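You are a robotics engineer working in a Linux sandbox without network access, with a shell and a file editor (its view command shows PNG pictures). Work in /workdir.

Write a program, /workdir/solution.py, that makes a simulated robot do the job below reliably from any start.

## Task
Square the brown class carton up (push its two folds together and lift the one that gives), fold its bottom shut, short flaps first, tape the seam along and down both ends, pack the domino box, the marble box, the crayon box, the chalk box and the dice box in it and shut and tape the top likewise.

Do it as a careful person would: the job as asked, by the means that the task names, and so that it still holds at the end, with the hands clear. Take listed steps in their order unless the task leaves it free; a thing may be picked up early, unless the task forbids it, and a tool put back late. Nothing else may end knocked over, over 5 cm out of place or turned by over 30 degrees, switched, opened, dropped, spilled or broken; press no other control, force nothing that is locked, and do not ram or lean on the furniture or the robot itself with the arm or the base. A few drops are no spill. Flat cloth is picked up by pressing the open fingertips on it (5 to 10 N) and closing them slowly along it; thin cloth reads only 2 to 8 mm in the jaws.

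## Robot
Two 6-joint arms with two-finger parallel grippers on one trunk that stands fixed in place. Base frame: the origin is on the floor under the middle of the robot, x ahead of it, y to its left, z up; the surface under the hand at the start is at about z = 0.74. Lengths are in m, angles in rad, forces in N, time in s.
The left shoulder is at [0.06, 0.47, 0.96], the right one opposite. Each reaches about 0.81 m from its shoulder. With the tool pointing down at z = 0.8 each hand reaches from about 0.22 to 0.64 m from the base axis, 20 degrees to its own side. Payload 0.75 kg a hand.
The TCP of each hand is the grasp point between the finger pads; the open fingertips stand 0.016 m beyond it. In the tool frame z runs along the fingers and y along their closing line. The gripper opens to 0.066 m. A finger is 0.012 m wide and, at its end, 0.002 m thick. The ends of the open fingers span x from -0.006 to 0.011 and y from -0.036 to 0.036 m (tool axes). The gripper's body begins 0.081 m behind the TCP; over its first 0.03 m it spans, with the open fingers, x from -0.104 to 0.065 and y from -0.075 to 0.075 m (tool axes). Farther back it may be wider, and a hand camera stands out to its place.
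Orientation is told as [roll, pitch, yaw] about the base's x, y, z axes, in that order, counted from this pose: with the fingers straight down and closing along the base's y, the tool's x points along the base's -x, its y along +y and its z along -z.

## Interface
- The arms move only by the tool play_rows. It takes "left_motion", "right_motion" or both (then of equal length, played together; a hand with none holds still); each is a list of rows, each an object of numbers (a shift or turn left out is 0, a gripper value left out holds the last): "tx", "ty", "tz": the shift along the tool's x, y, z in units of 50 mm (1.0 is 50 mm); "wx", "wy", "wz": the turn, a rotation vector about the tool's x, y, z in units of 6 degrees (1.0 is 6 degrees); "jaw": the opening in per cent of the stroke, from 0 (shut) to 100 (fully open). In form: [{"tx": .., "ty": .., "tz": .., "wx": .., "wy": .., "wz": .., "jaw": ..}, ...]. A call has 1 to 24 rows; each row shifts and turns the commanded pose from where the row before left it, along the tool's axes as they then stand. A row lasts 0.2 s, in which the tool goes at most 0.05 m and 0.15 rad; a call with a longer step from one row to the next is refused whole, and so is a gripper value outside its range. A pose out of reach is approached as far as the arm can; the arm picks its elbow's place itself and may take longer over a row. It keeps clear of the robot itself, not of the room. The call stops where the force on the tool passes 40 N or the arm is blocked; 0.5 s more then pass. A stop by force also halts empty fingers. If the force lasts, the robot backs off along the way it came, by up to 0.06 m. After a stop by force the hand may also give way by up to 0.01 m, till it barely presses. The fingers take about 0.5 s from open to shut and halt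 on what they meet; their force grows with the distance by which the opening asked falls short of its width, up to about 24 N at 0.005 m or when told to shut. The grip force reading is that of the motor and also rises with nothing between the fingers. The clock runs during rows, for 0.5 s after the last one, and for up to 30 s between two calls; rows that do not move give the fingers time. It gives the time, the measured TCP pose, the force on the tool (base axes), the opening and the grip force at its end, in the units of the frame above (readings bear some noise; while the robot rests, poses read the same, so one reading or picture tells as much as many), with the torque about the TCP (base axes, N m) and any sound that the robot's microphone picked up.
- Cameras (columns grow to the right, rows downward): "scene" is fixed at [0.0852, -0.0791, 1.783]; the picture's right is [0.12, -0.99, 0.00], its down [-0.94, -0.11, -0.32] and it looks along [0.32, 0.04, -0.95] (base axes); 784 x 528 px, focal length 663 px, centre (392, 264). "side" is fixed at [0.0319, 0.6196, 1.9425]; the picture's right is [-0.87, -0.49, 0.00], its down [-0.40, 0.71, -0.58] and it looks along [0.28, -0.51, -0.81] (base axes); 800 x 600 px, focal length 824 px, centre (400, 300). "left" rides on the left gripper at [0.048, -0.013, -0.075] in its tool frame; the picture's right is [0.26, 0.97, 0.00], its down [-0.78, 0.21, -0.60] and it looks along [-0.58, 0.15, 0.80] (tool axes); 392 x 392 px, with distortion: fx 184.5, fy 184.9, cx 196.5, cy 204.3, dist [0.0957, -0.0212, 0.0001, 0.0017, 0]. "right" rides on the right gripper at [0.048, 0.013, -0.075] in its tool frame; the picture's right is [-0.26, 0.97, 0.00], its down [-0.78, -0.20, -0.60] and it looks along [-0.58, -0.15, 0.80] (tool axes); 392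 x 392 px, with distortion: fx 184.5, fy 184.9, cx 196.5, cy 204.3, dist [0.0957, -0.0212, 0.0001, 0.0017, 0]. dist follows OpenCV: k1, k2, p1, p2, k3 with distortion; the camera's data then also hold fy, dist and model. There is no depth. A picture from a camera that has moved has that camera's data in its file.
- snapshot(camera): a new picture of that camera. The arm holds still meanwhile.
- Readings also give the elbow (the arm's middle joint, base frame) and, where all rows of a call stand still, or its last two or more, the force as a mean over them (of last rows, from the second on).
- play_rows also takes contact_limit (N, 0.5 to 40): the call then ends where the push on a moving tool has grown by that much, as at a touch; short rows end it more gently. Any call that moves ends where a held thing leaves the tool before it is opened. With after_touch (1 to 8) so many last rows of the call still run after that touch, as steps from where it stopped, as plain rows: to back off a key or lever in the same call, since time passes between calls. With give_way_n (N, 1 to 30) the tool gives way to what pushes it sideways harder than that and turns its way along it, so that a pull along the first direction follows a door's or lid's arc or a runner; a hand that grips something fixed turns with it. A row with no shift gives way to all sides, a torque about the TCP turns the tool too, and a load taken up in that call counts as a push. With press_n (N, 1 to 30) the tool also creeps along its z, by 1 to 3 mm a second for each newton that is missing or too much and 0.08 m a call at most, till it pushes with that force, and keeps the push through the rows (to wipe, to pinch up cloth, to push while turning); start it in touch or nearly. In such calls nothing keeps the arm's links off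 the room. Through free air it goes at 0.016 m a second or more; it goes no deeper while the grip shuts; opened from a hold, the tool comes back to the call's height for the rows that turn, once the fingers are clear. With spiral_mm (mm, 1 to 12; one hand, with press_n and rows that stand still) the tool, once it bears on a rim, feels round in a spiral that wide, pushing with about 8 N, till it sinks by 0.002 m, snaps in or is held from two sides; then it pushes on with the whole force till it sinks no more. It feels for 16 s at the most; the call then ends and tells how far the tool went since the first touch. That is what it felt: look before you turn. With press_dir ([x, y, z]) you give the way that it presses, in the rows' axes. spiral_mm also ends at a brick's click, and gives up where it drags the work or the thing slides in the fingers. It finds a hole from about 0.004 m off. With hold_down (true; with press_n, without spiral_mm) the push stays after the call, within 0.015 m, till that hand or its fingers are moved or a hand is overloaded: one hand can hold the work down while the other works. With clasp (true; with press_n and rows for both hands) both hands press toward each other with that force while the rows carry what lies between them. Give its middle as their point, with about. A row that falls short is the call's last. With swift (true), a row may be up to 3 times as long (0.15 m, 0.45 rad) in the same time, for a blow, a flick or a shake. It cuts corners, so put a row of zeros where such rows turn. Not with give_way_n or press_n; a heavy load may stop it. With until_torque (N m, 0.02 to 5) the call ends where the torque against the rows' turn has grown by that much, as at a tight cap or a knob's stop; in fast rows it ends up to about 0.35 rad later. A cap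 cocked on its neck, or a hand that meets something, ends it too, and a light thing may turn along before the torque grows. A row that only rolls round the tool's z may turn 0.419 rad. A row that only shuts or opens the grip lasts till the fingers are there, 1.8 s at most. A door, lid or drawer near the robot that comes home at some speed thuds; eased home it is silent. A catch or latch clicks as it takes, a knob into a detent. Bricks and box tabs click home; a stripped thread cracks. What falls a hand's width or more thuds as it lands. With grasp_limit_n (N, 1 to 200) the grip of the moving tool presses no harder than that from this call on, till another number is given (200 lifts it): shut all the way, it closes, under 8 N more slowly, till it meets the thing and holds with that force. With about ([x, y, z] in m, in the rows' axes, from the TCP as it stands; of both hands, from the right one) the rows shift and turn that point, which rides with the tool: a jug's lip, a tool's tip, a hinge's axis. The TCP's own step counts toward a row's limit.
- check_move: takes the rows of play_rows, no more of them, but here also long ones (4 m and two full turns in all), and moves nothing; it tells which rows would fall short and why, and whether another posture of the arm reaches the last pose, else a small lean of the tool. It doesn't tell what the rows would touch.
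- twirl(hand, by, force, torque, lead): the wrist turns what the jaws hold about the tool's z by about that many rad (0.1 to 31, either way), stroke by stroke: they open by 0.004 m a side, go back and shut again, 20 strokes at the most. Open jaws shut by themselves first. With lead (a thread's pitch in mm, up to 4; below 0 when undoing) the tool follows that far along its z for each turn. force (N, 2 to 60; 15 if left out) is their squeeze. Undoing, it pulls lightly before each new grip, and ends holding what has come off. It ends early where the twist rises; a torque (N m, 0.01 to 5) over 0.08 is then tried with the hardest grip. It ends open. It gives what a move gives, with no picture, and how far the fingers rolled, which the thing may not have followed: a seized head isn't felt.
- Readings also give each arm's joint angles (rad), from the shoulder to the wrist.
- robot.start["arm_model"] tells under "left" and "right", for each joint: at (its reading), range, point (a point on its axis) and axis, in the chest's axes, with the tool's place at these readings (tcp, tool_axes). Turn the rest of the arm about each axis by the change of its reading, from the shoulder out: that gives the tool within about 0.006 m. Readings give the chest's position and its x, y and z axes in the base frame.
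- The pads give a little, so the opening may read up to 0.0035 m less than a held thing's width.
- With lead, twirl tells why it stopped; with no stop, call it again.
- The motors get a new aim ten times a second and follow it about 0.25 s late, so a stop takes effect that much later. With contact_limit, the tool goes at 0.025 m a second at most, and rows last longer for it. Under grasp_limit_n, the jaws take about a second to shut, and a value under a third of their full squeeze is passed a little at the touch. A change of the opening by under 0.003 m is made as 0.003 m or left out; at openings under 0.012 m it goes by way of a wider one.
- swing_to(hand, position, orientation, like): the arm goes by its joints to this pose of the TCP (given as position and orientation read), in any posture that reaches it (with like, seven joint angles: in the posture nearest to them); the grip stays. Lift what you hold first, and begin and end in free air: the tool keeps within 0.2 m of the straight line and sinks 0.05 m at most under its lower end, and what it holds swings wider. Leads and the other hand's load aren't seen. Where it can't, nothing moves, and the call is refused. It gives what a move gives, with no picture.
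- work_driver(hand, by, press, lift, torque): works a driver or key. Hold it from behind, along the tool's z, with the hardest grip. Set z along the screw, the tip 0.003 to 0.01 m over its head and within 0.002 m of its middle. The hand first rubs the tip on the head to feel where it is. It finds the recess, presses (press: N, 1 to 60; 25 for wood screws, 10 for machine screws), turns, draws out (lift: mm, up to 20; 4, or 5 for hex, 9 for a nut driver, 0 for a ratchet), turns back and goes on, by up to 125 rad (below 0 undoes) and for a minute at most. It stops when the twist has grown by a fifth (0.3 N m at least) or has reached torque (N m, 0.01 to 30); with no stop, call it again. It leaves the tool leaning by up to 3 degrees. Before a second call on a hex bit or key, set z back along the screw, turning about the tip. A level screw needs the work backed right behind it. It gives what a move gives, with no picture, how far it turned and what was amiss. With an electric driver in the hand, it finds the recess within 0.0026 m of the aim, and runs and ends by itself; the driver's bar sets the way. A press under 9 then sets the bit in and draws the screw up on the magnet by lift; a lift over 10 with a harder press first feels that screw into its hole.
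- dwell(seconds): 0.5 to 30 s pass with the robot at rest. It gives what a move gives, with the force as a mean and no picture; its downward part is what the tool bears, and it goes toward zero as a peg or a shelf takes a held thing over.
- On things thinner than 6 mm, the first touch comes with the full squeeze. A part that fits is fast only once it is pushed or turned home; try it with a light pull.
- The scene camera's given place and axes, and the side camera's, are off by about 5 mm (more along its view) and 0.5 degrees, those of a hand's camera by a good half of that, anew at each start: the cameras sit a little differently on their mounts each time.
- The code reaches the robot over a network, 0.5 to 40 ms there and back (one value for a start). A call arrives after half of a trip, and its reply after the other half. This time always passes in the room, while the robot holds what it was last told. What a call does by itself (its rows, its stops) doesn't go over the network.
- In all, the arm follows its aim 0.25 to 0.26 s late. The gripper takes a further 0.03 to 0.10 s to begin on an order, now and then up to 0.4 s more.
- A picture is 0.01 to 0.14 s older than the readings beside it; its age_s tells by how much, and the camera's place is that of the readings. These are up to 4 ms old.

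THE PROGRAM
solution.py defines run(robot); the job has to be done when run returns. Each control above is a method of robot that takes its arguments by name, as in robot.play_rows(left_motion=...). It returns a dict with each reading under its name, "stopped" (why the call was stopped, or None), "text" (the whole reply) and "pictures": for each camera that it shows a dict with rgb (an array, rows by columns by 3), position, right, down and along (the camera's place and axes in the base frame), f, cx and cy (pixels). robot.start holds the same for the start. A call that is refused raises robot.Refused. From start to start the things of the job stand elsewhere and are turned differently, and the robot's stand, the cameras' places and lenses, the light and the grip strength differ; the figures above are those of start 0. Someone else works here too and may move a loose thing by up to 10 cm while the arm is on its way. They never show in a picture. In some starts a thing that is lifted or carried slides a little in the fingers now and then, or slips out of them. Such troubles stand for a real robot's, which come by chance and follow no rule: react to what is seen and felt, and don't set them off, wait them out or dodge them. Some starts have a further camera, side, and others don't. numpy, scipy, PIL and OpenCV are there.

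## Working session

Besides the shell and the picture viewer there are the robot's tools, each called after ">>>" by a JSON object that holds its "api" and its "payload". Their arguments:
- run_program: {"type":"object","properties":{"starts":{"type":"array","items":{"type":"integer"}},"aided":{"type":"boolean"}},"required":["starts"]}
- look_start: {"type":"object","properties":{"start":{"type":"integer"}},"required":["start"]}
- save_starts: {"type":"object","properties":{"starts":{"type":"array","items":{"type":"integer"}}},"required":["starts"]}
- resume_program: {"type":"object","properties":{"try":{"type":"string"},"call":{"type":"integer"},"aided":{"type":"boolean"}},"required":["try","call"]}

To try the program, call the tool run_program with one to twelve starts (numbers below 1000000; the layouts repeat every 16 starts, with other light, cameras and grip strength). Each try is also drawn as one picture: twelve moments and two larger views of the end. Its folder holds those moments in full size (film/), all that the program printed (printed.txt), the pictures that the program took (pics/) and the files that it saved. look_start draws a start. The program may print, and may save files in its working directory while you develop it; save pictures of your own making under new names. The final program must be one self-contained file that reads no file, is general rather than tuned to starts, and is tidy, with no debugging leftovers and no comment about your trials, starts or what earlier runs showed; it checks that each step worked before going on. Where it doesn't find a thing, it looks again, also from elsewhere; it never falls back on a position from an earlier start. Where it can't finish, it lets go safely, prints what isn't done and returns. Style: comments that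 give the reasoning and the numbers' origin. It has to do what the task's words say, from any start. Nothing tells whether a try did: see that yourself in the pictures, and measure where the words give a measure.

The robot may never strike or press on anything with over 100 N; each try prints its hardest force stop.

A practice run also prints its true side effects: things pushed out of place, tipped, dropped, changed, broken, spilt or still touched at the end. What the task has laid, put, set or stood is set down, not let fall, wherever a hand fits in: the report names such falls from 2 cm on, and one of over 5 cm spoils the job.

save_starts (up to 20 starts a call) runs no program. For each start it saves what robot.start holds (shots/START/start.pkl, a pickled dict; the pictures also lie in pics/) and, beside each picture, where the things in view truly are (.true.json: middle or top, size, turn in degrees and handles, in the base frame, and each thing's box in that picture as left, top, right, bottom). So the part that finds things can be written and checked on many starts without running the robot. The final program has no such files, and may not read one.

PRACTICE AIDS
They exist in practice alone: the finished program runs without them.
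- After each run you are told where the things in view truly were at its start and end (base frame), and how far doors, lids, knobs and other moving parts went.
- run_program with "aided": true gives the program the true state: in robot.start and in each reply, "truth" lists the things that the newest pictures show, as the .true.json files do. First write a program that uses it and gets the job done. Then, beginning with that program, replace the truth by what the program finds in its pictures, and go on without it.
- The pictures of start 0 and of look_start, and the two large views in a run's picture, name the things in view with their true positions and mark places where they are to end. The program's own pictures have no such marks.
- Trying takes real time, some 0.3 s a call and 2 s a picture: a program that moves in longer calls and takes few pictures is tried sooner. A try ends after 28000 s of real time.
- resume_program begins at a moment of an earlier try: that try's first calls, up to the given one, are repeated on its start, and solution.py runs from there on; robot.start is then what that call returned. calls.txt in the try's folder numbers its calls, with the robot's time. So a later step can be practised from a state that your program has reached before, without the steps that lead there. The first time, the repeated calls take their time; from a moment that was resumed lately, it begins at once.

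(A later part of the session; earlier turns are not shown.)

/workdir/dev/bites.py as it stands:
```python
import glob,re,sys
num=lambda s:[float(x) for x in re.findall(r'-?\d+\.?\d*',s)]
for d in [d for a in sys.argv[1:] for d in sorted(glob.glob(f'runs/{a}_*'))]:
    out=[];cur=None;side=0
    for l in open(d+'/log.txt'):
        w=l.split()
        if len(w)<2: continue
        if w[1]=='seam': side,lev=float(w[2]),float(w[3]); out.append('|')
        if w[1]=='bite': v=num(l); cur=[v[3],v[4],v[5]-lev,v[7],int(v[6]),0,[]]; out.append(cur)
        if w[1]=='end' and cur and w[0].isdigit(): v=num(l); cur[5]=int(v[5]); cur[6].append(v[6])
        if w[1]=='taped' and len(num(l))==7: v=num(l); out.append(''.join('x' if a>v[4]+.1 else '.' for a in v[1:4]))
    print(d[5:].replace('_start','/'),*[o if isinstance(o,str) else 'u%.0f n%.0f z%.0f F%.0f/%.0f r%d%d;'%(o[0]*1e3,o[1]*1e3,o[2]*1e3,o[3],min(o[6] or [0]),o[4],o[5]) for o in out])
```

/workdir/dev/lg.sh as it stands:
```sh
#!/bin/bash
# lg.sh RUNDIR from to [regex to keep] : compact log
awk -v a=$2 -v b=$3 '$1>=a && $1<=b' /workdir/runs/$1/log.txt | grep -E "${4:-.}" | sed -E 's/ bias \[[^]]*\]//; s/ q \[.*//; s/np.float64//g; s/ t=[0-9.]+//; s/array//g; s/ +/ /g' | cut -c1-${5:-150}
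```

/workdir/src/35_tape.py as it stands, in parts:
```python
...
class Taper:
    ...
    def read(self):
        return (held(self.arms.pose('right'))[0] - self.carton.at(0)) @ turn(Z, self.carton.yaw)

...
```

>>> {"api": "run_program", "payload": {"starts": [3,5,17,18,22,23,25,28], "aided": true}}

```text
start 3: the program ran to its end; ended at 789 s after 489 calls; force stops 0; side effects: none; picture: runs/111_start3/film.png
truly, at the start (base frame, m): brown class carton middle [0.429, -0.06, 0.742], turned -119.0 degrees; domino box middle [0.53, 0.341, 0.767], turned 161.0 degrees; brown class carton inside top [0.39, -0.038, 0.828], turned -119.0 degrees; marble box middle [0.662, 0.316, 0.768], turned 154.0 degrees; crayon box middle [0.597, 0.159, 0.763], turned 156.0 degrees; chalk box middle [0.493, 0.248, 0.762], turned 163.0 degrees; dice box middle [0.627, 0.239, 0.765], turned 160.0 degrees; brown class carton back bottom flap middle [0.263, -0.162, 0.752], turned to 0.0 degrees (shut 90.0, open 0.0); brown class carton front bottom flap middle [0.347, -0.014, 0.742], turned to 0.0 degrees (shut 90.0, open 0.0); brown class carton left bottom flap middle [0.367, 0.014, 0.749], turned to 0.0 degrees (shut 90.0, open 0.0); brown class carton back wall middle [0.345, -0.208, 0.752], turned to 178.0 degrees (shut 90.0, open 0.0); brown class carton left wall middle [0.446, -0.03, 0.749], turned to 2.0 degrees (shut 90.0, open 0.0); brown class carton back top flap middle [0.427, -0.254, 0.752], turned to 0.0 degrees (shut 90.0, open 0.0); brown class carton front top flap middle [0.51, -0.106, 0.742], turned to 0.0 degrees (shut 90.0, open 0.0); brown class carton left top flap middle [0.524, -0.074, 0.749], turned to 0.0 degrees (shut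 90.0, open 0.0)
truly, at the end (base frame, m): brown class carton middle [0.282, -0.214, 0.876], turned -52.0 degrees; domino box middle [0.53, 0.341, 0.767], turned 161.0 degrees; brown class carton inside top [0.35, -0.16, 0.921], turned -52.0 degrees; marble box middle [0.662, 0.316, 0.768], turned 154.0 degrees; crayon box middle [0.597, 0.159, 0.763], turned 156.0 degrees; chalk box middle [0.493, 0.248, 0.762], turned 163.0 degrees; dice box middle [0.627, 0.239, 0.765], turned 160.0 degrees
truly, parts that move: brown class carton back bottom flap turns from 90 (shut) to 0 (open) degrees: 0 at the start, -30.9 to 90.3 on the way, 90.2 at the end; brown class carton front bottom flap turns from 90 (shut) to 0 (open) degrees: 0 at the start, -22.5 to 90.3 on the way, 90.2 at the end; brown class carton left bottom flap turns from 90 (shut) to 0 (open) degrees: 0 at the start, -7.5 to 126.6 on the way, 90 at the end; brown class carton back wall turns from 90 (shut) to 0 (open) degrees: 178 at the start, 45 to 178 on the way, 92.3 at the end; brown class carton left wall turns from 90 (shut) to 0 (open) degrees: 2 at the start, 2 to 135 on the way, 87.7 at the end; brown class carton back top flap turns from 90 (shut) to 0 (open) degrees: 0 at the start, -0.9 to 17.4 on the way, 6.2 at the end; brown class carton front top flap turns from 90 (shut) to 0 (open) degrees: 0 at the start, -0.9 to 4.4 on the way, -0.5 at the end; brown class carton left top flap turns from 90 (shut) to 0 (open) degrees: 0 at the start, -1 to 0.1 on the way, -0.7 at the end
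Trying to square the carton up: the carton rises without opening.
Trying to shut the bottom and tape one half of it: the end of the carton has got out of the gun's reach.
Trying to shut the bottom and tape one half of it: stopped in row 4 (right hand): the held thing left the tool; the commanded pose is now the measured one.
Trying to shut the bottom and tape one half of it: there is no room to lay the gun down.
Trying to shut the bottom and tape one half of it: there is no room to lay the gun down.
Trying to shut the bottom and tape one half of it: there is no room to lay the gun down.
Trying to shut the bottom and tape one half of it: there is no room to lay the gun down.
failed 4 Snag('given up')

start 5: the program ran to its end; ended at 2592 s after 1602 calls; force stops 1, the hardest at 44 N; side effects: none; picture: runs/111_start5/film.png
truly, at the start (base frame, m): brown class carton middle [0.368, -0.253, 0.742], turned -68.0 degrees; domino box middle [0.436, 0.147, 0.767], turned -155.0 degrees; brown class carton inside top [0.327, -0.27, 0.828], turned -68.0 degrees; marble box middle [0.549, 0.22, 0.768], turned -162.0 degrees; crayon box middle [0.61, 0.061, 0.763], turned -160.0 degrees; chalk box middle [0.473, 0.054, 0.762], turned -153.0 degrees; dice box middle [0.576, 0.14, 0.765], turned -156.0 degrees; brown class carton left wall middle [0.355, -0.221, 0.749], turned to 2.0 degrees (shut 90.0, open 0.0); brown class carton left bottom flap middle [0.272, -0.255, 0.749], turned to 0.0 degrees (shut 90.0, open 0.0); brown class carton left top flap middle [0.438, -0.187, 0.749], turned to 0.0 degrees (shut 90.0, open 0.0); brown class carton front bottom flap middle [0.281, -0.289, 0.742], turned to 0.0 degrees (shut 90.0, open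 0.0); brown class carton front top flap middle [0.455, -0.218, 0.742], turned to 0.0 degrees (shut 90.0, open 0.0); brown class carton back wall middle [0.432, -0.411, 0.752], turned to 178.0 degrees (shut 90.0, open 0.0); brown class carton back bottom flap middle [0.345, -0.446, 0.752], turned to 0.0 degrees (shut 90.0, open 0.0); brown class carton back top flap middle [0.519, -0.375, 0.752], turned to 0.0 degrees (shut 90.0, open 0.0)
truly, at the end (base frame, m): brown class carton middle [0.43, -0.107, 0.792], turned -53.0 degrees; dice box middle [0.305, -0.152, 0.791], turned 131.0 degrees; blue tape gun middle [0.492, -0.656, 0.769], turned 16.0 degrees
truly, parts that move: brown class carton left wall turns from 90 (shut) to 0 (open) degrees: 2 at the start, 2 to 135 on the way, 87.8 at the end; brown class carton left bottom flap turns from 90 (shut) to 0 (open) degrees: 0 at the start, -11.1 to 127.2 on the way, 89.7 at the end; brown class carton left top flap turns from 90 (shut) to 0 (open) degrees: 0 at the start, -2 to 109.3 on the way, 90 at the end; brown class carton front bottom flap turns from 90 (shut) to 0 (open) degrees: 0 at the start, -24.6 to 90.3 on the way, 90 at the end; brown class carton front top flap turns from 90 (shut) to 0 (open) degrees: 0 at the start, -23.4 to 90.3 on the way, 90.3 at the end; brown class carton back wall turns from 90 (shut) to 0 (open) degrees: 178 at the start, 45 to 178 on the way, 92.2 at the end; brown class carton back bottom flap turns from 90 (shut) to 0 (open) degrees: 0 at the start, -27 to 90.3 on the way, 90 at the end; brown class carton back top flap turns from 90 (shut) to 0 (open) degrees: 0 at the start, -27.2 to 90.3 on the way, 90 at the end
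Trying to square the carton up: the carton rises without opening.
Trying to stand the carton up: stopped in row 2 (right hand): the force on the tool passed its limit at 44 N (the readings are from after the stop); the commanded pose is now the measured one.
Trying to shut the bottom and tape one half of it: the end of the carton has got out of the gun's reach.
Trying to shut the top and tape one half of it: the tape does not reach down the end.
Trying to shut the top and tape one half of it: the roller does not meet the carton.

start 17: the program ran to its end; ended at 2153 s after 1306 calls; force stops 0; side effects: none; picture: runs/111_start17/film.png
truly, at the start (base frame, m): brown class carton middle [0.468, -0.177, 0.742], turned -106.0 degrees; domino box middle [0.64, 0.069, 0.767], turned -27.0 degrees; brown class carton inside top [0.426, -0.165, 0.828], turned -106.0 degrees; marble box middle [0.512, 0.112, 0.768], turned -34.0 degrees; crayon box middle [0.599, 0.259, 0.763], turned -32.0 degrees; chalk box middle [0.69, 0.156, 0.762], turned -25.0 degrees; dice box middle [0.558, 0.183, 0.765], turned -28.0 degrees; brown class carton back bottom flap middle [0.331, -0.315, 0.752], turned to 0.0 degrees (shut 90.0, open 0.0); brown class carton front bottom flap middle [0.378, -0.152, 0.742], turned to 0.0 degrees (shut 90.0, open 0.0); brown class carton left bottom flap middle [0.392, -0.119, 0.749], turned to 0.0 degrees (shut 90.0, open 0.0); brown class carton back wall middle [0.422, -0.341, 0.752], turned to 178.0 degrees (shut 90.0, open 0.0); brown class carton left wall middle [0.478, -0.144, 0.749], turned to 2.0 degrees (shut 90.0, open 0.0); brown class carton back top flap middle [0.512, -0.367, 0.752], turned to 0.0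 degrees (shut 90.0, open 0.0); brown class carton front top flap middle [0.559, -0.203, 0.742], turned to 0.0 degrees (shut 90.0, open 0.0); brown class carton left top flap middle [0.565, -0.169, 0.749], turned to 0.0 degrees (shut 90.0, open 0.0)
truly, at the end (base frame, m): brown class carton middle [0.427, -0.1, 0.792], turned -47.0 degrees; dice box middle [0.304, -0.154, 0.791], turned -47.0 degrees
truly, parts that move: brown class carton back bottom flap turns from 90 (shut) to 0 (open) degrees: 0 at the start, -26.3 to 90.3 on the way, 90 at the end; brown class carton front bottom flap turns from 90 (shut) to 0 (open) degrees: 0 at the start, -26.2 to 90.3 on the way, 90 at the end; brown class carton left bottom flap turns from 90 (shut) to 0 (open) degrees: 0 at the start, -9.6 to 125.6 on the way, 89.7 at the end; brown class carton back wall turns from 90 (shut) to 0 (open) degrees: 178 at the start, 45 to 178 on the way, 89.7 at the end; brown class carton left wall turns from 90 (shut) to 0 (open) degrees: 2 at the start, 2 to 135 on the way, 90.3 at the end; brown class carton back top flap turns from 90 (shut) to 0 (open) degrees: 0 at the start, -25.1 to 90.3 on the way, 90.3 at the end; brown class carton front top flap turns from 90 (shut) to 0 (open) degrees: 0 at the start, -24.5 to 90.3 on the way, 90.2 at the end; brown class carton left top flap turns from 90 (shut) to 0 (open) degrees: 0 at the start, -0.8 to 110 on the way, 90 at the end
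Trying to shut the bottom and tape one half of it: the end of the carton has got out of the gun's reach.
Trying to pack the chalk box: the chalk box is not in the fingers.

start 18: the program ran to its end; ended at 1952 s after 1195 calls; force stops 0; side effects: none; picture: runs/111_start18/film.png
truly, at the start (base frame, m): brown class carton middle [0.398, -0.166, 0.742], turned -92.0 degrees; domino box middle [0.423, 0.085, 0.767], turned -89.0 degrees; brown class carton inside top [0.354, -0.165, 0.828], turned -92.0 degrees; marble box middle [0.402, 0.218, 0.768], turned -96.0 degrees; crayon box middle [0.572, 0.209, 0.763], turned -94.0 degrees; chalk box middle [0.523, 0.081, 0.762], turned -87.0 degrees; dice box middle [0.486, 0.21, 0.765], turned -90.0 degrees; brown class carton left wall middle [0.399, -0.131, 0.749], turned to 2.0 degrees (shut 90.0, open 0.0); brown class carton left bottom flap middle [0.309, -0.128, 0.749], turned to 0.0 degrees (shut 90.0, open 0.0); brown class carton front bottom flap middle [0.304, -0.163, 0.742], turned to 0.0 degrees (shut 90.0, open 0.0); brown class carton left top flap middle [0.489, -0.134, 0.749], turned to 0.0 degrees (shut 90.0, open 0.0); brown class carton front top flap middle [0.492, -0.17, 0.742], turned to 0.0 degrees (shut 90.0, open 0.0); brown class carton back wall middle [0.392, -0.336, 0.752], turned to 178.0 degrees (shut 90.0, open 0.0); brown class carton back bottom flap middle [0.298, -0.333, 0.752], turned to 0.0 degrees (shut 90.0, open 0.0); goods board middle [0.485, 0.144, 0.744], turned 178.0 degrees; brown class carton back top flap middle [0.486, -0.339, 0.752], turned to 0.0 degrees (shut 90.0, open 0.0)
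truly, at the end (base frame, m): brown class carton middle [0.428, -0.097, 0.792], turned -46.0 degrees; dice box middle [0.307, -0.147, 0.791], turned -47.0 degrees
truly, parts that move: brown class carton left wall turns from 90 (shut) to 0 (open) degrees: 2 at the start, 2 to 135 on the way, 89.9 at the end; brown class carton left bottom flap turns from 90 (shut) to 0 (open) degrees: 0 at the start, -0.8 to 125.6 on the way, 89.7 at the end; brown class carton front bottom flap turns from 90 (shut) to 0 (open) degrees: 0 at the start, -26.9 to 90.3 on the way, 90 at the end; brown class carton left top flap turns from 90 (shut) to 0 (open) degrees: 0 at the start, -1.4 to 109.9 on the way, 89.9 at the end; brown class carton front top flap turns from 90 (shut) to 0 (open) degrees: 0 at the start, -23.6 to 90.3 on the way, 90.2 at the end; brown class carton back wall turns from 90 (shut) to 0 (open) degrees: 178 at the start, 45 to 178 on the way, 90.1 at the end; brown class carton back bottom flap turns from 90 (shut) to 0 (open) degrees: 0 at the start, -29.2 to 90.3 on the way, 90 at the end; brown class carton back top flap turns from 90 (shut) to 0 (open) degrees: 0 at the start, -30.5 to 90.3 on the way, 90.2 at the end
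Trying to pack the marble box: stopped in row 4 (left hand): the held thing left the tool; the commanded pose is now the measured one.

start 22: the program ran to its end; ended at 1840 s after 1069 calls; force stops 0; side effects: none; picture: runs/111_start22/film.png
truly, at the start (base frame, m): brown class carton middle [0.427, -0.073, 0.742], turned -87.0 degrees; domino box middle [0.507, 0.305, 0.767], turned 164.0 degrees; brown class carton inside top [0.382, -0.075, 0.828], turned -87.0 degrees; marble box middle [0.64, 0.286, 0.768], turned 157.0 degrees; crayon box middle [0.582, 0.126, 0.763], turned 159.0 degrees; chalk box middle [0.474, 0.211, 0.762], turned 166.0 degrees; dice box middle [0.609, 0.208, 0.765], turned 163.0 degrees; brown class carton left bottom flap middle [0.335, -0.043, 0.749], turned to 0.0 degrees (shut 90.0, open 0.0); goods board middle [0.546, 0.228, 0.744], turned 71.0 degrees; brown class carton front bottom flap middle [0.333, -0.078, 0.742], turned to 0.0 degrees (shut 90.0, open 0.0); brown class carton left wall middle [0.425, -0.038, 0.749], turned to 2.0 degrees (shut 90.0, open 0.0); brown class carton back bottom flap middle [0.342, -0.248, 0.752], turned to 0.0 degrees (shut 90.0, open 0.0); brown class carton back wall middle [0.435, -0.243, 0.752], turned to 178.0 degrees (shut 90.0, open 0.0); brown class carton left top flap middle [0.515, -0.034, 0.749], turned to 0.0 degrees (shut 90.0, open 0.0); brown class carton front top flap middle [0.521, -0.069, 0.742], turned to 0.0 degrees (shut 90.0, open 0.0); brown class carton back top flap middle [0.529, -0.238, 0.752], turned to 0.0 degrees (shut 90.0, open 0.0)
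truly, at the end (base frame, m): brown class carton middle [0.427, -0.092, 0.792], turned -45.0 degrees; dice box middle [0.303, -0.154, 0.791], turned 135.0 degrees
truly, parts that move: brown class carton left bottom flap turns from 90 (shut) to 0 (open) degrees: 0 at the start, -7.6 to 126.6 on the way, 89.7 at the end; brown class carton front bottom flap turns from 90 (shut) to 0 (open) degrees: 0 at the start, -29.2 to 90.3 on the way, 90 at the end; brown class carton left wall turns from 90 (shut) to 0 (open) degrees: 2 at the start, 2 to 135 on the way, 89.7 at the end; brown class carton back bottom flap turns from 90 (shut) to 0 (open) degrees: 0 at the start, -28.7 to 90.3 on the way, 90 at the end; brown class carton back wall turns from 90 (shut) to 0 (open) degrees: 178 at the start, 45 to 178 on the way, 90.3 at the end; brown class carton left top flap turns from 90 (shut) to 0 (open) degrees: 0 at the start, -1.5 to 107 on the way, 90 at the end; brown class carton front top flap turns from 90 (shut) to 0 (open) degrees: 0 at the start, -25.1 to 90.3 on the way, 90.2 at the end; brown class carton back top flap turns from 90 (shut) to 0 (open) degrees: 0 at the start, -30 to 90.3 on the way, 90.2 at the end

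start 23: the program ran to its end; ended at 853 s after 536 calls; force stops 0; side effects: none; picture: runs/111_start23/film.png
truly, at the start (base frame, m): brown class carton middle [0.358, -0.093, 0.742], turned -81.0 degrees; domino box middle [0.428, 0.225, 0.767], turned -107.0 degrees; brown class carton inside top [0.314, -0.1, 0.828], turned -81.0 degrees; marble box middle [0.449, 0.358, 0.768], turned -114.0 degrees; crayon box middle [0.608, 0.298, 0.763], turned -112.0 degrees; chalk box middle [0.522, 0.191, 0.762], turned -105.0 degrees; dice box middle [0.527, 0.326, 0.765], turned -108.0 degrees; brown class carton left wall middle [0.353, -0.058, 0.749], turned to 2.0 degrees (shut 90.0, open 0.0); brown class carton left bottom flap middle [0.264, -0.072, 0.749], turned to 0.0 degrees (shut 90.0, open 0.0); brown class carton front bottom flap middle [0.265, -0.107, 0.742], turned to 0.0 degrees (shut 90.0, open 0.0); brown class carton left top flap middle [0.442, -0.045, 0.749], turned to 0.0 degrees (shut 90.0, open 0.0); brown class carton front top flap middle [0.451, -0.079, 0.742], turned to 0.0 degrees (shut 90.0, open 0.0); brown class carton back wall middle [0.384, -0.261, 0.752], turned to 178.0 degrees (shut 90.0, open 0.0); brown class carton back bottom flap middle [0.291, -0.275, 0.752], turned to 0.0 degrees (shut 90.0, open 0.0); goods board middle [0.506, 0.263, 0.744], turned 160.0 degrees; brown class carton back top flap middle [0.476, -0.247, 0.752], turned to 0.0 degrees (shut 90.0, open 0.0)
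truly, at the end (base frame, m): brown class carton middle [0.421, -0.126, 0.876], turned 120.0 degrees; domino box middle [0.428, 0.225, 0.767], turned -107.0 degrees; brown class carton inside top [0.345, -0.169, 0.921], turned 120.0 degrees; marble box middle [0.449, 0.358, 0.768], turned -114.0 degrees; crayon box middle [0.608, 0.298, 0.763], turned -112.0 degrees; chalk box middle [0.522, 0.191, 0.762], turned -105.0 degrees; dice box middle [0.527, 0.326, 0.765], turned -108.0 degrees
truly, parts that move: brown class carton left wall turns from 90 (shut) to 0 (open) degrees: 2 at the start, 2 to 135 on the way, 88.3 at the end; brown class carton left bottom flap turns from 90 (shut) to 0 (open) degrees: 0 at the start, -4.2 to 124.6 on the way, 90 at the end; brown class carton front bottom flap turns from 90 (shut) to 0 (open) degrees: 0 at the start, -25.3 to 90.3 on the way, 90.2 at the end; brown class carton left top flap turns from 90 (shut) to 0 (open) degrees: 0 at the start, -1.3 to 0.1 on the way, -0.5 at the end; brown class carton front top flap turns from 90 (shut) to 0 (open) degrees: 0 at the start, -0.6 to 3.7 on the way, -0.3 at the end; brown class carton back wall turns from 90 (shut) to 0 (open) degrees: 178 at the start, 45 to 178 on the way, 91.7 at the end; brown class carton back bottom flap turns from 90 (shut) to 0 (open) degrees: 0 at the start, -32.1 to 90.3 on the way, 90.2 at the end; brown class carton back top flap turns from 90 (shut) to 0 (open) degrees: 0 at the start, -3.9 to 17.4 on the way, 6.3 at the end
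Trying to tape the other half of the bottom: stopped in row 20 (right hand): the held thing left the tool; the commanded pose is now the measured one.
Trying to tape the other half of the bottom: there is no room to lay the gun down.
Trying to tape the other half of the bottom: there is no room to lay the gun down.
Trying to tape the other half of the bottom: there is no room to lay the gun down.
Trying to tape the other half of the bottom: there is no room to lay the gun down.
Trying to tape the other half of the bottom: there is no room to lay the gun down.
failed 6 Snag('given up')

start 25: the program ran to its end; ended at 2182 s after 1277 calls; force stops 1, the hardest at 50 N; side effects: none; picture: runs/111_start25/film.png
truly, at the start (base frame, m): brown class carton middle [0.41, -0.146, 0.742], turned -70.0 degrees; domino box middle [0.448, 0.272, 0.767], turned 131.0 degrees; brown class carton inside top [0.368, -0.161, 0.828], turned -70.0 degrees; marble box middle [0.55, 0.184, 0.768], turned 124.0 degrees; crayon box middle [0.414, 0.081, 0.763], turned 126.0 degrees; chalk box middle [0.369, 0.21, 0.762], turned 133.0 degrees; dice box middle [0.481, 0.135, 0.765], turned 130.0 degrees; brown class carton left wall middle [0.399, -0.113, 0.749], turned to 2.0 degrees (shut 90.0, open 0.0); brown class carton left bottom flap middle [0.314, -0.144, 0.749], turned to 0.0 degrees (shut 90.0, open 0.0); brown class carton front bottom flap middle [0.322, -0.178, 0.742], turned to 0.0 degrees (shut 90.0, open 0.0); brown class carton left top flap middle [0.483, -0.083, 0.749], turned to 0.0 degrees (shut 90.0, open 0.0); brown class carton front top flap middle [0.499, -0.115, 0.742], turned to 0.0 degrees (shut 90.0, open 0.0); brown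 class carton back wall middle [0.467, -0.307, 0.752], turned to 178.0 degrees (shut 90.0, open 0.0); brown class carton back bottom flap middle [0.379, -0.338, 0.752], turned to 0.0 degrees (shut 90.0, open 0.0); goods board middle [0.439, 0.186, 0.744], turned 38.0 degrees; brown class carton back top flap middle [0.556, -0.275, 0.752], turned to 0.0 degrees (shut 90.0, open 0.0)
truly, at the end (base frame, m): brown class carton middle [0.428, -0.087, 0.792], turned -46.0 degrees; dice box middle [0.311, -0.143, 0.791], turned 133.0 degrees; blue tape gun middle [0.429, -0.558, 0.769], turned 28.0 degrees
truly, parts that move: brown class carton left wall turns from 90 (shut) to 0 (open) degrees: 2 at the start, 2 to 135 on the way, 89.9 at the end; brown class carton left bottom flap turns from 90 (shut) to 0 (open) degrees: 0 at the start, -4.2 to 125.7 on the way, 89.7 at the end; brown class carton front bottom flap turns from 90 (shut) to 0 (open) degrees: 0 at the start, -28.1 to 90.3 on the way, 90 at the end; brown class carton left top flap turns from 90 (shut) to 0 (open) degrees: 0 at the start, -0.8 to 109.7 on the way, 90 at the end; brown class carton front top flap turns from 90 (shut) to 0 (open) degrees: 0 at the start, -24.1 to 90.2 on the way, 90.2 at the end; brown class carton back wall turns from 90 (shut) to 0 (open) degrees: 178 at the start, 45 to 178 on the way, 90.1 at the end; brown class carton back bottom flap turns from 90 (shut) to 0 (open) degrees: 0 at the start, -28.4 to 90.3 on the way, 90 at the end; brown class carton back top flap turns from 90 (shut) to 0 (open) degrees: 0 at the start, -31.8 to 90.3 on the way, 89.9 at the end
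Trying to pack the crayon box: stopped in row 4 (right hand): the force on the tool passed its limit at 50 N (the readings are from after the stop); the commanded pose is now the measured one.
While coming away: the right arm fell short of its pose.
Trying to tape the other half of the top: stopped in row 4 (right hand): the held thing left the tool; the commanded pose is now the measured one.

start 28: the program ran to its end; ended at 1993 s after 1219 calls; force stops 0; side effects: none; picture: runs/111_start28/film.png
truly, at the start (base frame, m): brown class carton middle [0.396, -0.162, 0.742], turned -101.0 degrees; domino box middle [0.512, 0.089, 0.767], turned 15.0 degrees; brown class carton inside top [0.352, -0.153, 0.828], turned -101.0 degrees; marble box middle [0.389, 0.036, 0.768], turned 8.0 degrees; crayon box middle [0.355, 0.203, 0.763], turned 10.0 degrees; chalk box middle [0.492, 0.187, 0.762], turned 17.0 degrees; dice box middle [0.375, 0.119, 0.765], turned 14.0 degrees; brown class carton back wall middle [0.363, -0.329, 0.752], turned to 178.0 degrees (shut 90.0, open 0.0); brown class carton back bottom flap middle [0.27, -0.31, 0.752], turned to 0.0 degrees (shut 90.0, open 0.0); brown class carton front bottom flap middle [0.304, -0.144, 0.742], turned to 0.0 degrees (shut 90.0, open 0.0); brown class carton left wall middle [0.402, -0.128, 0.749], turned to 2.0 degrees (shut 90.0, open 0.0); brown class carton left bottom flap middle [0.314, -0.11, 0.749], turned to 0.0 degrees (shut 90.0, open 0.0); brown class carton back top flap middle [0.455, -0.347, 0.752], turned to 0.0 degrees (shut 90.0, open 0.0); brown class carton front top flap middle [0.488, -0.18, 0.742], turned to 0.0 degrees (shut 90.0, open 0.0); brown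 class carton left top flap middle [0.491, -0.145, 0.749], turned to 0.0 degrees (shut 90.0, open 0.0); goods board middle [0.439, 0.135, 0.744], turned -78.0 degrees
truly, at the end (base frame, m): brown class carton middle [0.428, -0.122, 0.792], turned -53.0 degrees; dice box middle [0.299, -0.164, 0.791], turned -52.0 degrees
truly, parts that move: brown class carton back wall turns from 90 (shut) to 0 (open) degrees: 178 at the start, 45 to 178 on the way, 89.8 at the end; brown class carton back bottom flap turns from 90 (shut) to 0 (open) degrees: 0 at the start, -33 to 90.3 on the way, 90 at the end; brown class carton front bottom flap turns from 90 (shut) to 0 (open) degrees: 0 at the start, -22.1 to 90.3 on the way, 90 at the end; brown class carton left wall turns from 90 (shut) to 0 (open) degrees: 2 at the start, 2 to 135 on the way, 90.2 at the end; brown class carton left bottom flap turns from 90 (shut) to 0 (open) degrees: 0 at the start, -5.8 to 125.8 on the way, 89.7 at the end; brown class carton back top flap turns from 90 (shut) to 0 (open) degrees: 0 at the start, -28.3 to 90.3 on the way, 90.2 at the end; brown class carton front top flap turns from 90 (shut) to 0 (open) degrees: 0 at the start, -27.2 to 90.3 on the way, 90.3 at the end; brown class carton left top flap turns from 90 (shut) to 0 (open) degrees: 0 at the start, -1.3 to 108.1 on the way, 90 at the end
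Trying to pack the marble box: stopped in row 6 (right hand): the held thing left the tool; the commanded pose is now the measured one.
```

```bash
cd /workdir; for s in 3 23 25; do echo == $s; n=$(grep "SNAG.*held thing" runs/111_start$s/log.txt | tail -1 | cut -d' ' -f1); dev/lg.sh 111_start$s $((n-3)) $((n+22)) "~ r|gun|SNAG|heard|fit" 120 | sed -E 's/ rot \[[^]]*\]//; s/SNAG.*/SNAG/' | awk 'NR<=6 || /gun|fit/' | head -12; grep -m1 "SNAG.*held thing" runs/111_start$s/log.txt | grep -o "measured one.*" | cut -c13-100; done; ls runs/111_start3/shots runs/111_start23/shots | grep jpg | awk -F_ '$1>470' | tr '\n' ' '
```

```text
== 3
463 !! heard: snap
463 ~ r at [ 0.571 -0.403 0.975] miss [2 0 6] F [-4 1 -4] w 0.0226
465 ~ r at [ 0.548 -0.38 1.076] miss [-4 3 18] F [ 4 0 -4] w 0.0223
466 !! heard: thud
466 ~ r at [ 0.528 -0.356 1.128] miss [-21 26 54] F [0 1 0] w 0.0000
466 SNAG
478 fit C(0.356,-0.167 y-51.9 c90 L90 R90 N90 F90) 0.954 0.026
478 gun 1 [ 0.761 -0.468 120.75 ] 0.699 0.817
478 lay gun Gun(handle=([ 0.761, -0.468, 0.769]), yaw=(120.75), side=1) Gun(handle=([ 0.392, -0.489, 0.769]), yaw=(18.37
481 fit C(0.356,-0.168 y-52.0 c90 L90 R90 N90 F90) 0.969 0.031
481 gun 1 [ 0.761 -0.467 120. ] 0.699 0.822
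481 lay gun Gun(handle=([ 0.761, -0.467, 0.769]), yaw=(120.0), side=1) Gun(handle=([ 0.392, -0.489, 0.769]), yaw=(18.375
 move:1251 < fly:1255 < end:1382 < tape_half:2040
== 23
507 ~ r at [ 0.542 -0.39 1.013] miss [-6 21 14] F [ 7 -7 -4] w 0.0207
508 ~ r at [ 0.539 -0.388 1.012] miss [-7 25 16] F [ 7 -7 -4] w 0.0209
509 ~ r at [ 0.557 -0.403 1.022] miss [ 2 -1 5] F [-3 1 -4] w 0.0209
510 !! heard: thud
510 ~ r at [ 0.536 -0.386 1.083] miss [-2 1 8] F [0 0 0] w 0.0000
510 SNAG
522 fit C(0.351,-0.161 y-60.4 c90 L90 R90 N90 F90) 0.981 0.026
522 gun 1 [ 0.623 -0.594 153. ] 0.536 0.015
522 gun -1 [ 0.628 -0.604 162.75 ] 0.582 0.915
522 lay gun Gun(handle=([ 0.628, -0.604, 0.769]), yaw=(162.75), side=-1) Gun(handle=([ 0.406, -0.452, 0.769]), yaw=(-8.6
525 fit C(0.351,-0.161 y-60.4 c90 L90 R90 N90 F90) 0.981 0.026
525 gun 1 [ 0.623 -0.593 152.25 ] 0.531 0.032
 move:1251 < fly:1255 < end:1389 < tape_half:2040
== 25
1131 ~ r at [ 0.378 -0.599 0.757] miss [2 1 2] F [-2 0 4] w 0.0598
1132 ~ r at [ 0.38 -0.601 0.758] miss [1 2 1] F [-2 1 4] w 0.0218
1133 ~ r at [ 0.385 -0.618 1.002] miss [ 0 -3 17] F [ 0 -1 -6] w 0.0218
1134 !! heard: thud
1134 ~ r at [ 0.407 -0.58 1.021] miss [-21 415 119] F [0 0 1] w 0.0000
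1134 SNAG
1146 fit C(0.364,-0.153 y-47.0 c90 L90 R90 N90 F90) 0.995 0.014
1146 gun 1 [ 0.36 -0.687 21. ] 0.802 0.000
1146 gun -1 [ 0.362 -0.69 25.125] 0.808 0.817
1146 lay gun Gun(handle=([ 0.362, -0.69 , 0.769]), yaw=(25.125), side=-1) Gun(handle=([ 0.344, -0.622, 0.769]), yaw=(26.
1149 gun 1 [ 0.359 -0.687 22.875] 0.858 0.000
1149 gun -1 [ 0.359 -0.687 24.375] 0.911 0.671
 glide:354 < travel:383 < __init__:1234 < tape_half:2036
0477_side.jpg 0489_side.jpg 0497_side.jpg 0511_scene.jpg 0522_scene.jpg 0523_scene.jpg 0525_scene.jpg 0526_scene.jpg 0528_scene.jpg 0529_scene.jpg 0531_scene.jpg 0532_scene.jpg 0534_scene.jpg 0535_scene.jpg 0478_scene.jpg 0479_scene.jpg 0481_scene.jpg 0482_scene.jpg 0484_scene.jpg 0485_scene.jpg 0487_scene.jpg 0488_scene.jpg 
```

```bash
cd /workdir; cat > dev/probes.py <<'E'
import glob,re,sys,numpy as np
np.set_printoptions(precision=1,suppress=True,linewidth=200)
num=lambda s:[float(x) for x in re.findall(r'-?\d+\.?\d*',s)]
for tag in 'top','topend','bite','foot':
    print(tag,'  n: read | true | true-read(u,n,z) | twist swivel rock | axis z')
    for d in [d for a in sys.argv[1:] for d in sorted(glob.glob(f'runs/{a}*'))]:
        R=[num(l) for l in open(d+'/log.txt') if f'PROBE {tag} ' in l and 'unseen' not in l]
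        R=np.array([r for r in R if r[-1]<3])
        if len(R): print('  ',d[5:].replace('_start','/'),len(R),'true n',(R[:,8]*1e3).round().astype(int),'dn',((R[:,8]-R[:,2])*1e3).round().astype(int),'du,dz',((R[:,[7,9]]-R[:,[1,3]])*1e3).mean(0),'rot',R[:,11:14].mean(0),'ax',R[:,16].mean().round(2))
E
grep -m2 PROBE runs/111_start22/log.txt; python3 dev/probes.py 111 | cut -c1-170; python3 dev/bites.py 111 | cut -c1-220
```

```text
264    PROBE top read [-0.016  0.016  0.011] F [-2.   2.   9.9] true [-0.018  0.002  0.013] tilt 65 twist/swivel/rock [-0.2 -1.3  0.2] axis [ 0.02 -1.   -0.  ] cost 0.2
277    PROBE topend read [0.089 0.016 0.011] F [-2.3  0.7  9.4] true [0.088 0.001 0.013] tilt 65 twist/swivel/rock [-2.2 -1.6  0.3] axis [ 0.04 -1.    0.02] cost 0.2
top   n: read | true | true-read(u,n,z) | twist swivel rock | axis z
   111/17 4 true n [-2  4  2  0] dn [-17 -12 -14 -13] du,dz [-0.3  1.5] rot [-1.1 -1.8  0.9] ax 0.02
   111/18 5 true n [ 7 22 -6  8  7] dn [ -7   8 -13  -7  -3] du,dz [-0.6 -5.4] rot [ 0.1 -1.9 -0.7] ax 0.02
   111/22 4 true n [ 2  4  7 -3] dn [-14 -11  -7 -16] du,dz [-3.5  2.8] rot [-0.7 -1.2 -0.2] ax 0.0
   111/23 2 true n [ 7 -6] dn [ -5 -14] du,dz [-1. -1.] rot [ 1.2 -3.2 -0.3] ax 0.02
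   111/25 4 true n [15 11 10  7] dn [ 1 -4 -3 -5] du,dz [-3.8  2. ] rot [-1.   0.1  0.1] ax 0.0
   111/28 4 true n [ 8 11  5  0] dn [ -3  -4  -9 -10] du,dz [-3.8 -2. ] rot [-0.1 -1.3  0.2] ax 0.0
   111/3 1 true n [2] dn [-14] du,dz [-2. -1.] rot [-1.4 -1.4  0.7] ax 0.02
   111/5 6 true n [ 4  8  7 -1  6  8] dn [-10  -6  -1 -13  -7  -5] du,dz [-3.2  0. ] rot [-0.6 -1.8 -0.1] ax 0.03
topend   n: read | true | true-read(u,n,z) | twist swivel rock | axis z
   111/17 4 true n [ 1  9 -4  2] dn [-17 -10 -17 -13] du,dz [-0.3  1. ] rot [-1.6 -2.5  0.9] ax 0.03
   111/18 4 true n [ 4 -2  7  9] dn [ -8 -11  -8  -2] du,dz [-0.8 -3. ] rot [ 0.2 -3.  -0.4] ax 0.04
   111/22 4 true n [1 7 7 0] dn [-15  -9  -8 -15] du,dz [-3.2  2.5] rot [-1.3 -1.6 -0.2] ax 0.02
   111/23 2 true n [ 3 -5] dn [-11 -15] du,dz [ 0.5 -1. ] rot [ 1.1 -3.8 -0.2] ax 0.04
   111/25 4 true n [12 12 12  2] dn [-4 -5 -2 -9] du,dz [-2.  3.] rot [-1.  -0.8  0.3] ax 0.01
   111/28 4 true n [12 11  5  0] dn [  0  -5 -11 -12] du,dz [-4.  -0.5] rot [ 0.  -2.   0.1] ax 0.01
   111/3 1 true n [3] dn [-16] du,dz [-3.  1.] rot [-1.6 -1.9  0.3] ax 0.02
   111/5 5 true n [4 8 6 9 9] dn [-12  -8  -4  -8  -7] du,dz [-2.2  1. ] rot [-0.5 -2.5  0.2] ax 0.05
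bite   n: read | true | true-read(u,n,z) | twist swivel rock | axis z
   111/17 7 true n [ -5  -8  -2   0 -11  -9  -5] dn [-18 -31 -15 -25 -18 -33 -16] du,dz [ 12.9 -19.4] rot [-6.7 -4.1  5.2] ax -0.05
   111/18 6 true n [-5  4  6 25  6 10] dn [-13 -10  -7   0  -3  -1] du,dz [ 2.  -4.7] rot [ 0.3 -1.9  1.2] ax 0.04
   111/22 4 true n [-3  2 12 -3] dn [-16 -12  -8 -15] du,dz [ 5.3 -5.5] rot [-1.1 -2.7  2.1] ax 0.01
   111/23 5 true n [ -2 -12 -13 -36 -58] dn [-14 -25 -39 -49 -57] du,dz [ 18.8 -13.4] rot [-4.  -8.5  3.9] ax 0.04
   111/25 4 true n [ 8  6 11 10] dn [-4 -8 -2 -2] du,dz [ 3.  -2.5] rot [-0.6 -1.   0.1] ax 0.02
   111/28 8 true n [  9  28   5 -10   6   4  11  -1] dn [ -3   0  -4  -5  -8 -10  -8 -15] du,dz [ 0.6 -7.4] rot [-0.6 -1.4  1.5] ax 0.01
   111/3 1 true n [-9] dn [-20] du,dz [ 10. -15.] rot [-1.8 -3.2  4. ] ax 0.02
   111/5 9 true n [-21  12 -19  13  -2  16  16   7  12] dn [-32 -10 -30 -10 -12   6  -2  -3  -3] du,dz [ 13.  -17.6] rot [-3.8 -2.8  5.1] ax 0.0
foot   n: read | true | true-read(u,n,z) | twist swivel rock | axis z
   111/17 7 true n [-18 -11 -22  -1 -25 -10 -17] dn [-30 -35 -35 -27 -35 -35 -30] du,dz [ 16.  -21.7] rot [-10.2  -6.7   5.4] ax -0.08
   111/18 5 true n [-4  3 21  6  9] dn [-11 -13  -4  -4  -4] du,dz [ 3.4 -7.8] rot [-0.3 -2.3  2. ] ax 0.01
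   111/22 4 true n [-4  2 10 -4] dn [-17 -12 -11 -18] du,dz [ 6.3 -6.8] rot [-1.4 -3.3  2.4] ax -0.0
   111/23 5 true n [ -4 -25 -21 -44 -62] dn [-15 -39 -48 -57 -61] du,dz [ 22.6 -16.4] rot [ -5.8 -10.6   4.5] ax 0.02
   111/25 4 true n [9 7 4 9] dn [ -3  -7 -15  -4] du,dz [ 5.3 -7. ] rot [-0.9 -1.9  1.5] ax 0.0
   111/28 5 true n [  3 -10   4  -2  -6] dn [ -5  -5  -9 -22 -21] du,dz [  4.2 -11.2] rot [-1.8 -2.9  2.6] ax -0.01
   111/3 1 true n [-30] dn [-43] du,dz [ 19. -19.] rot [-8.  -9.4  5.1] ax -0.02
   111/5 8 true n [-33  -6 -37  -4 -13  11  -3  -6] dn [-43 -26 -47 -27 -21 -10 -15 -18] du,dz [ 19.6 -23. ] rot [-8.1 -6.8  6.8] ax -0.03
111/17 | u123 n13 z-6 F11/6 r11; u121 n23 z-8 F10/6 r12; xxx | u124 n13 z-8 F8/6 r12; u124 n25 z-6 F10/7 r12; xxx | u123 n7 z-13 F11/4 r12; u125 n24 z-3 F11/4 r24; xxx | u124 n11 z-8 F11/6 r23; xxx
111/18 | u135 n8 z-10 F10/6 r13; xxx | u140 n14 z-9 F9/6 r13; xxx | u125 n13 z5 F11/8 r00; u128 n25 z-7 F11/5 r00; u129 n9 z-6 F11/5 r25; xxx | u133 n11 z-9 F11/4 r13; xxx
111/22 | u129 n13 z-6 F11/6 r13; xxx | u133 n14 z-6 F10/6 r13; xxx | u127 n20 z-16 F11/6 r13; xxx | u132 n12 z-8 F12/4 r13; xxx
111/23 | u129 n12 z-8 F10/4 r13; xxx | u121 n13 z-5 F8/4 r12; u116 n26 z-9 F9/6 r11; u113 n13 z-8 F10/6 r00; u111 n-1 z-9 F11/7 r00;
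111/25 | u128 n12 z-8 F11/6 r13; xxx | u132 n14 z-7 F9/4 r13; xxx | u127 n13 z8 F16/16 r00; u130 n19 z-12 F3/5 r13; xxx | u135 n12 z-8 F8/5 r14; xxx
111/28 | u133 n12 z7 F10/3 r00; u131 n28 z6 F13/12 r00; u134 n9 z-22 F12/6 r12; u132 n-5 z-22 F12/6 r12; xxx | u135 n14 z-6 F10/6 r13; xxx | u123 n14 z17 F13/10 r22; u129 n19 z-6 F8/5 r14; xxx | u134 n14 z-7 F10/6 r13; x
111/3 | u125 n11 z-7 F8/4 r11;
111/5 | u118 n11 z-6 F8/4 r22; u121 n22 z-8 F12/6 r12; xxx | u116 n11 z-6 F7/4 r22; u123 n23 z-9 F9/6 r11; u122 n10 z-9 F10/7 r12; xxx | u129 n10 z7 F16/13 r00; u120 n18 z-21 F11/4 r03; ..x | u126 n10 z-4 F10/5 r14; xxx 
```

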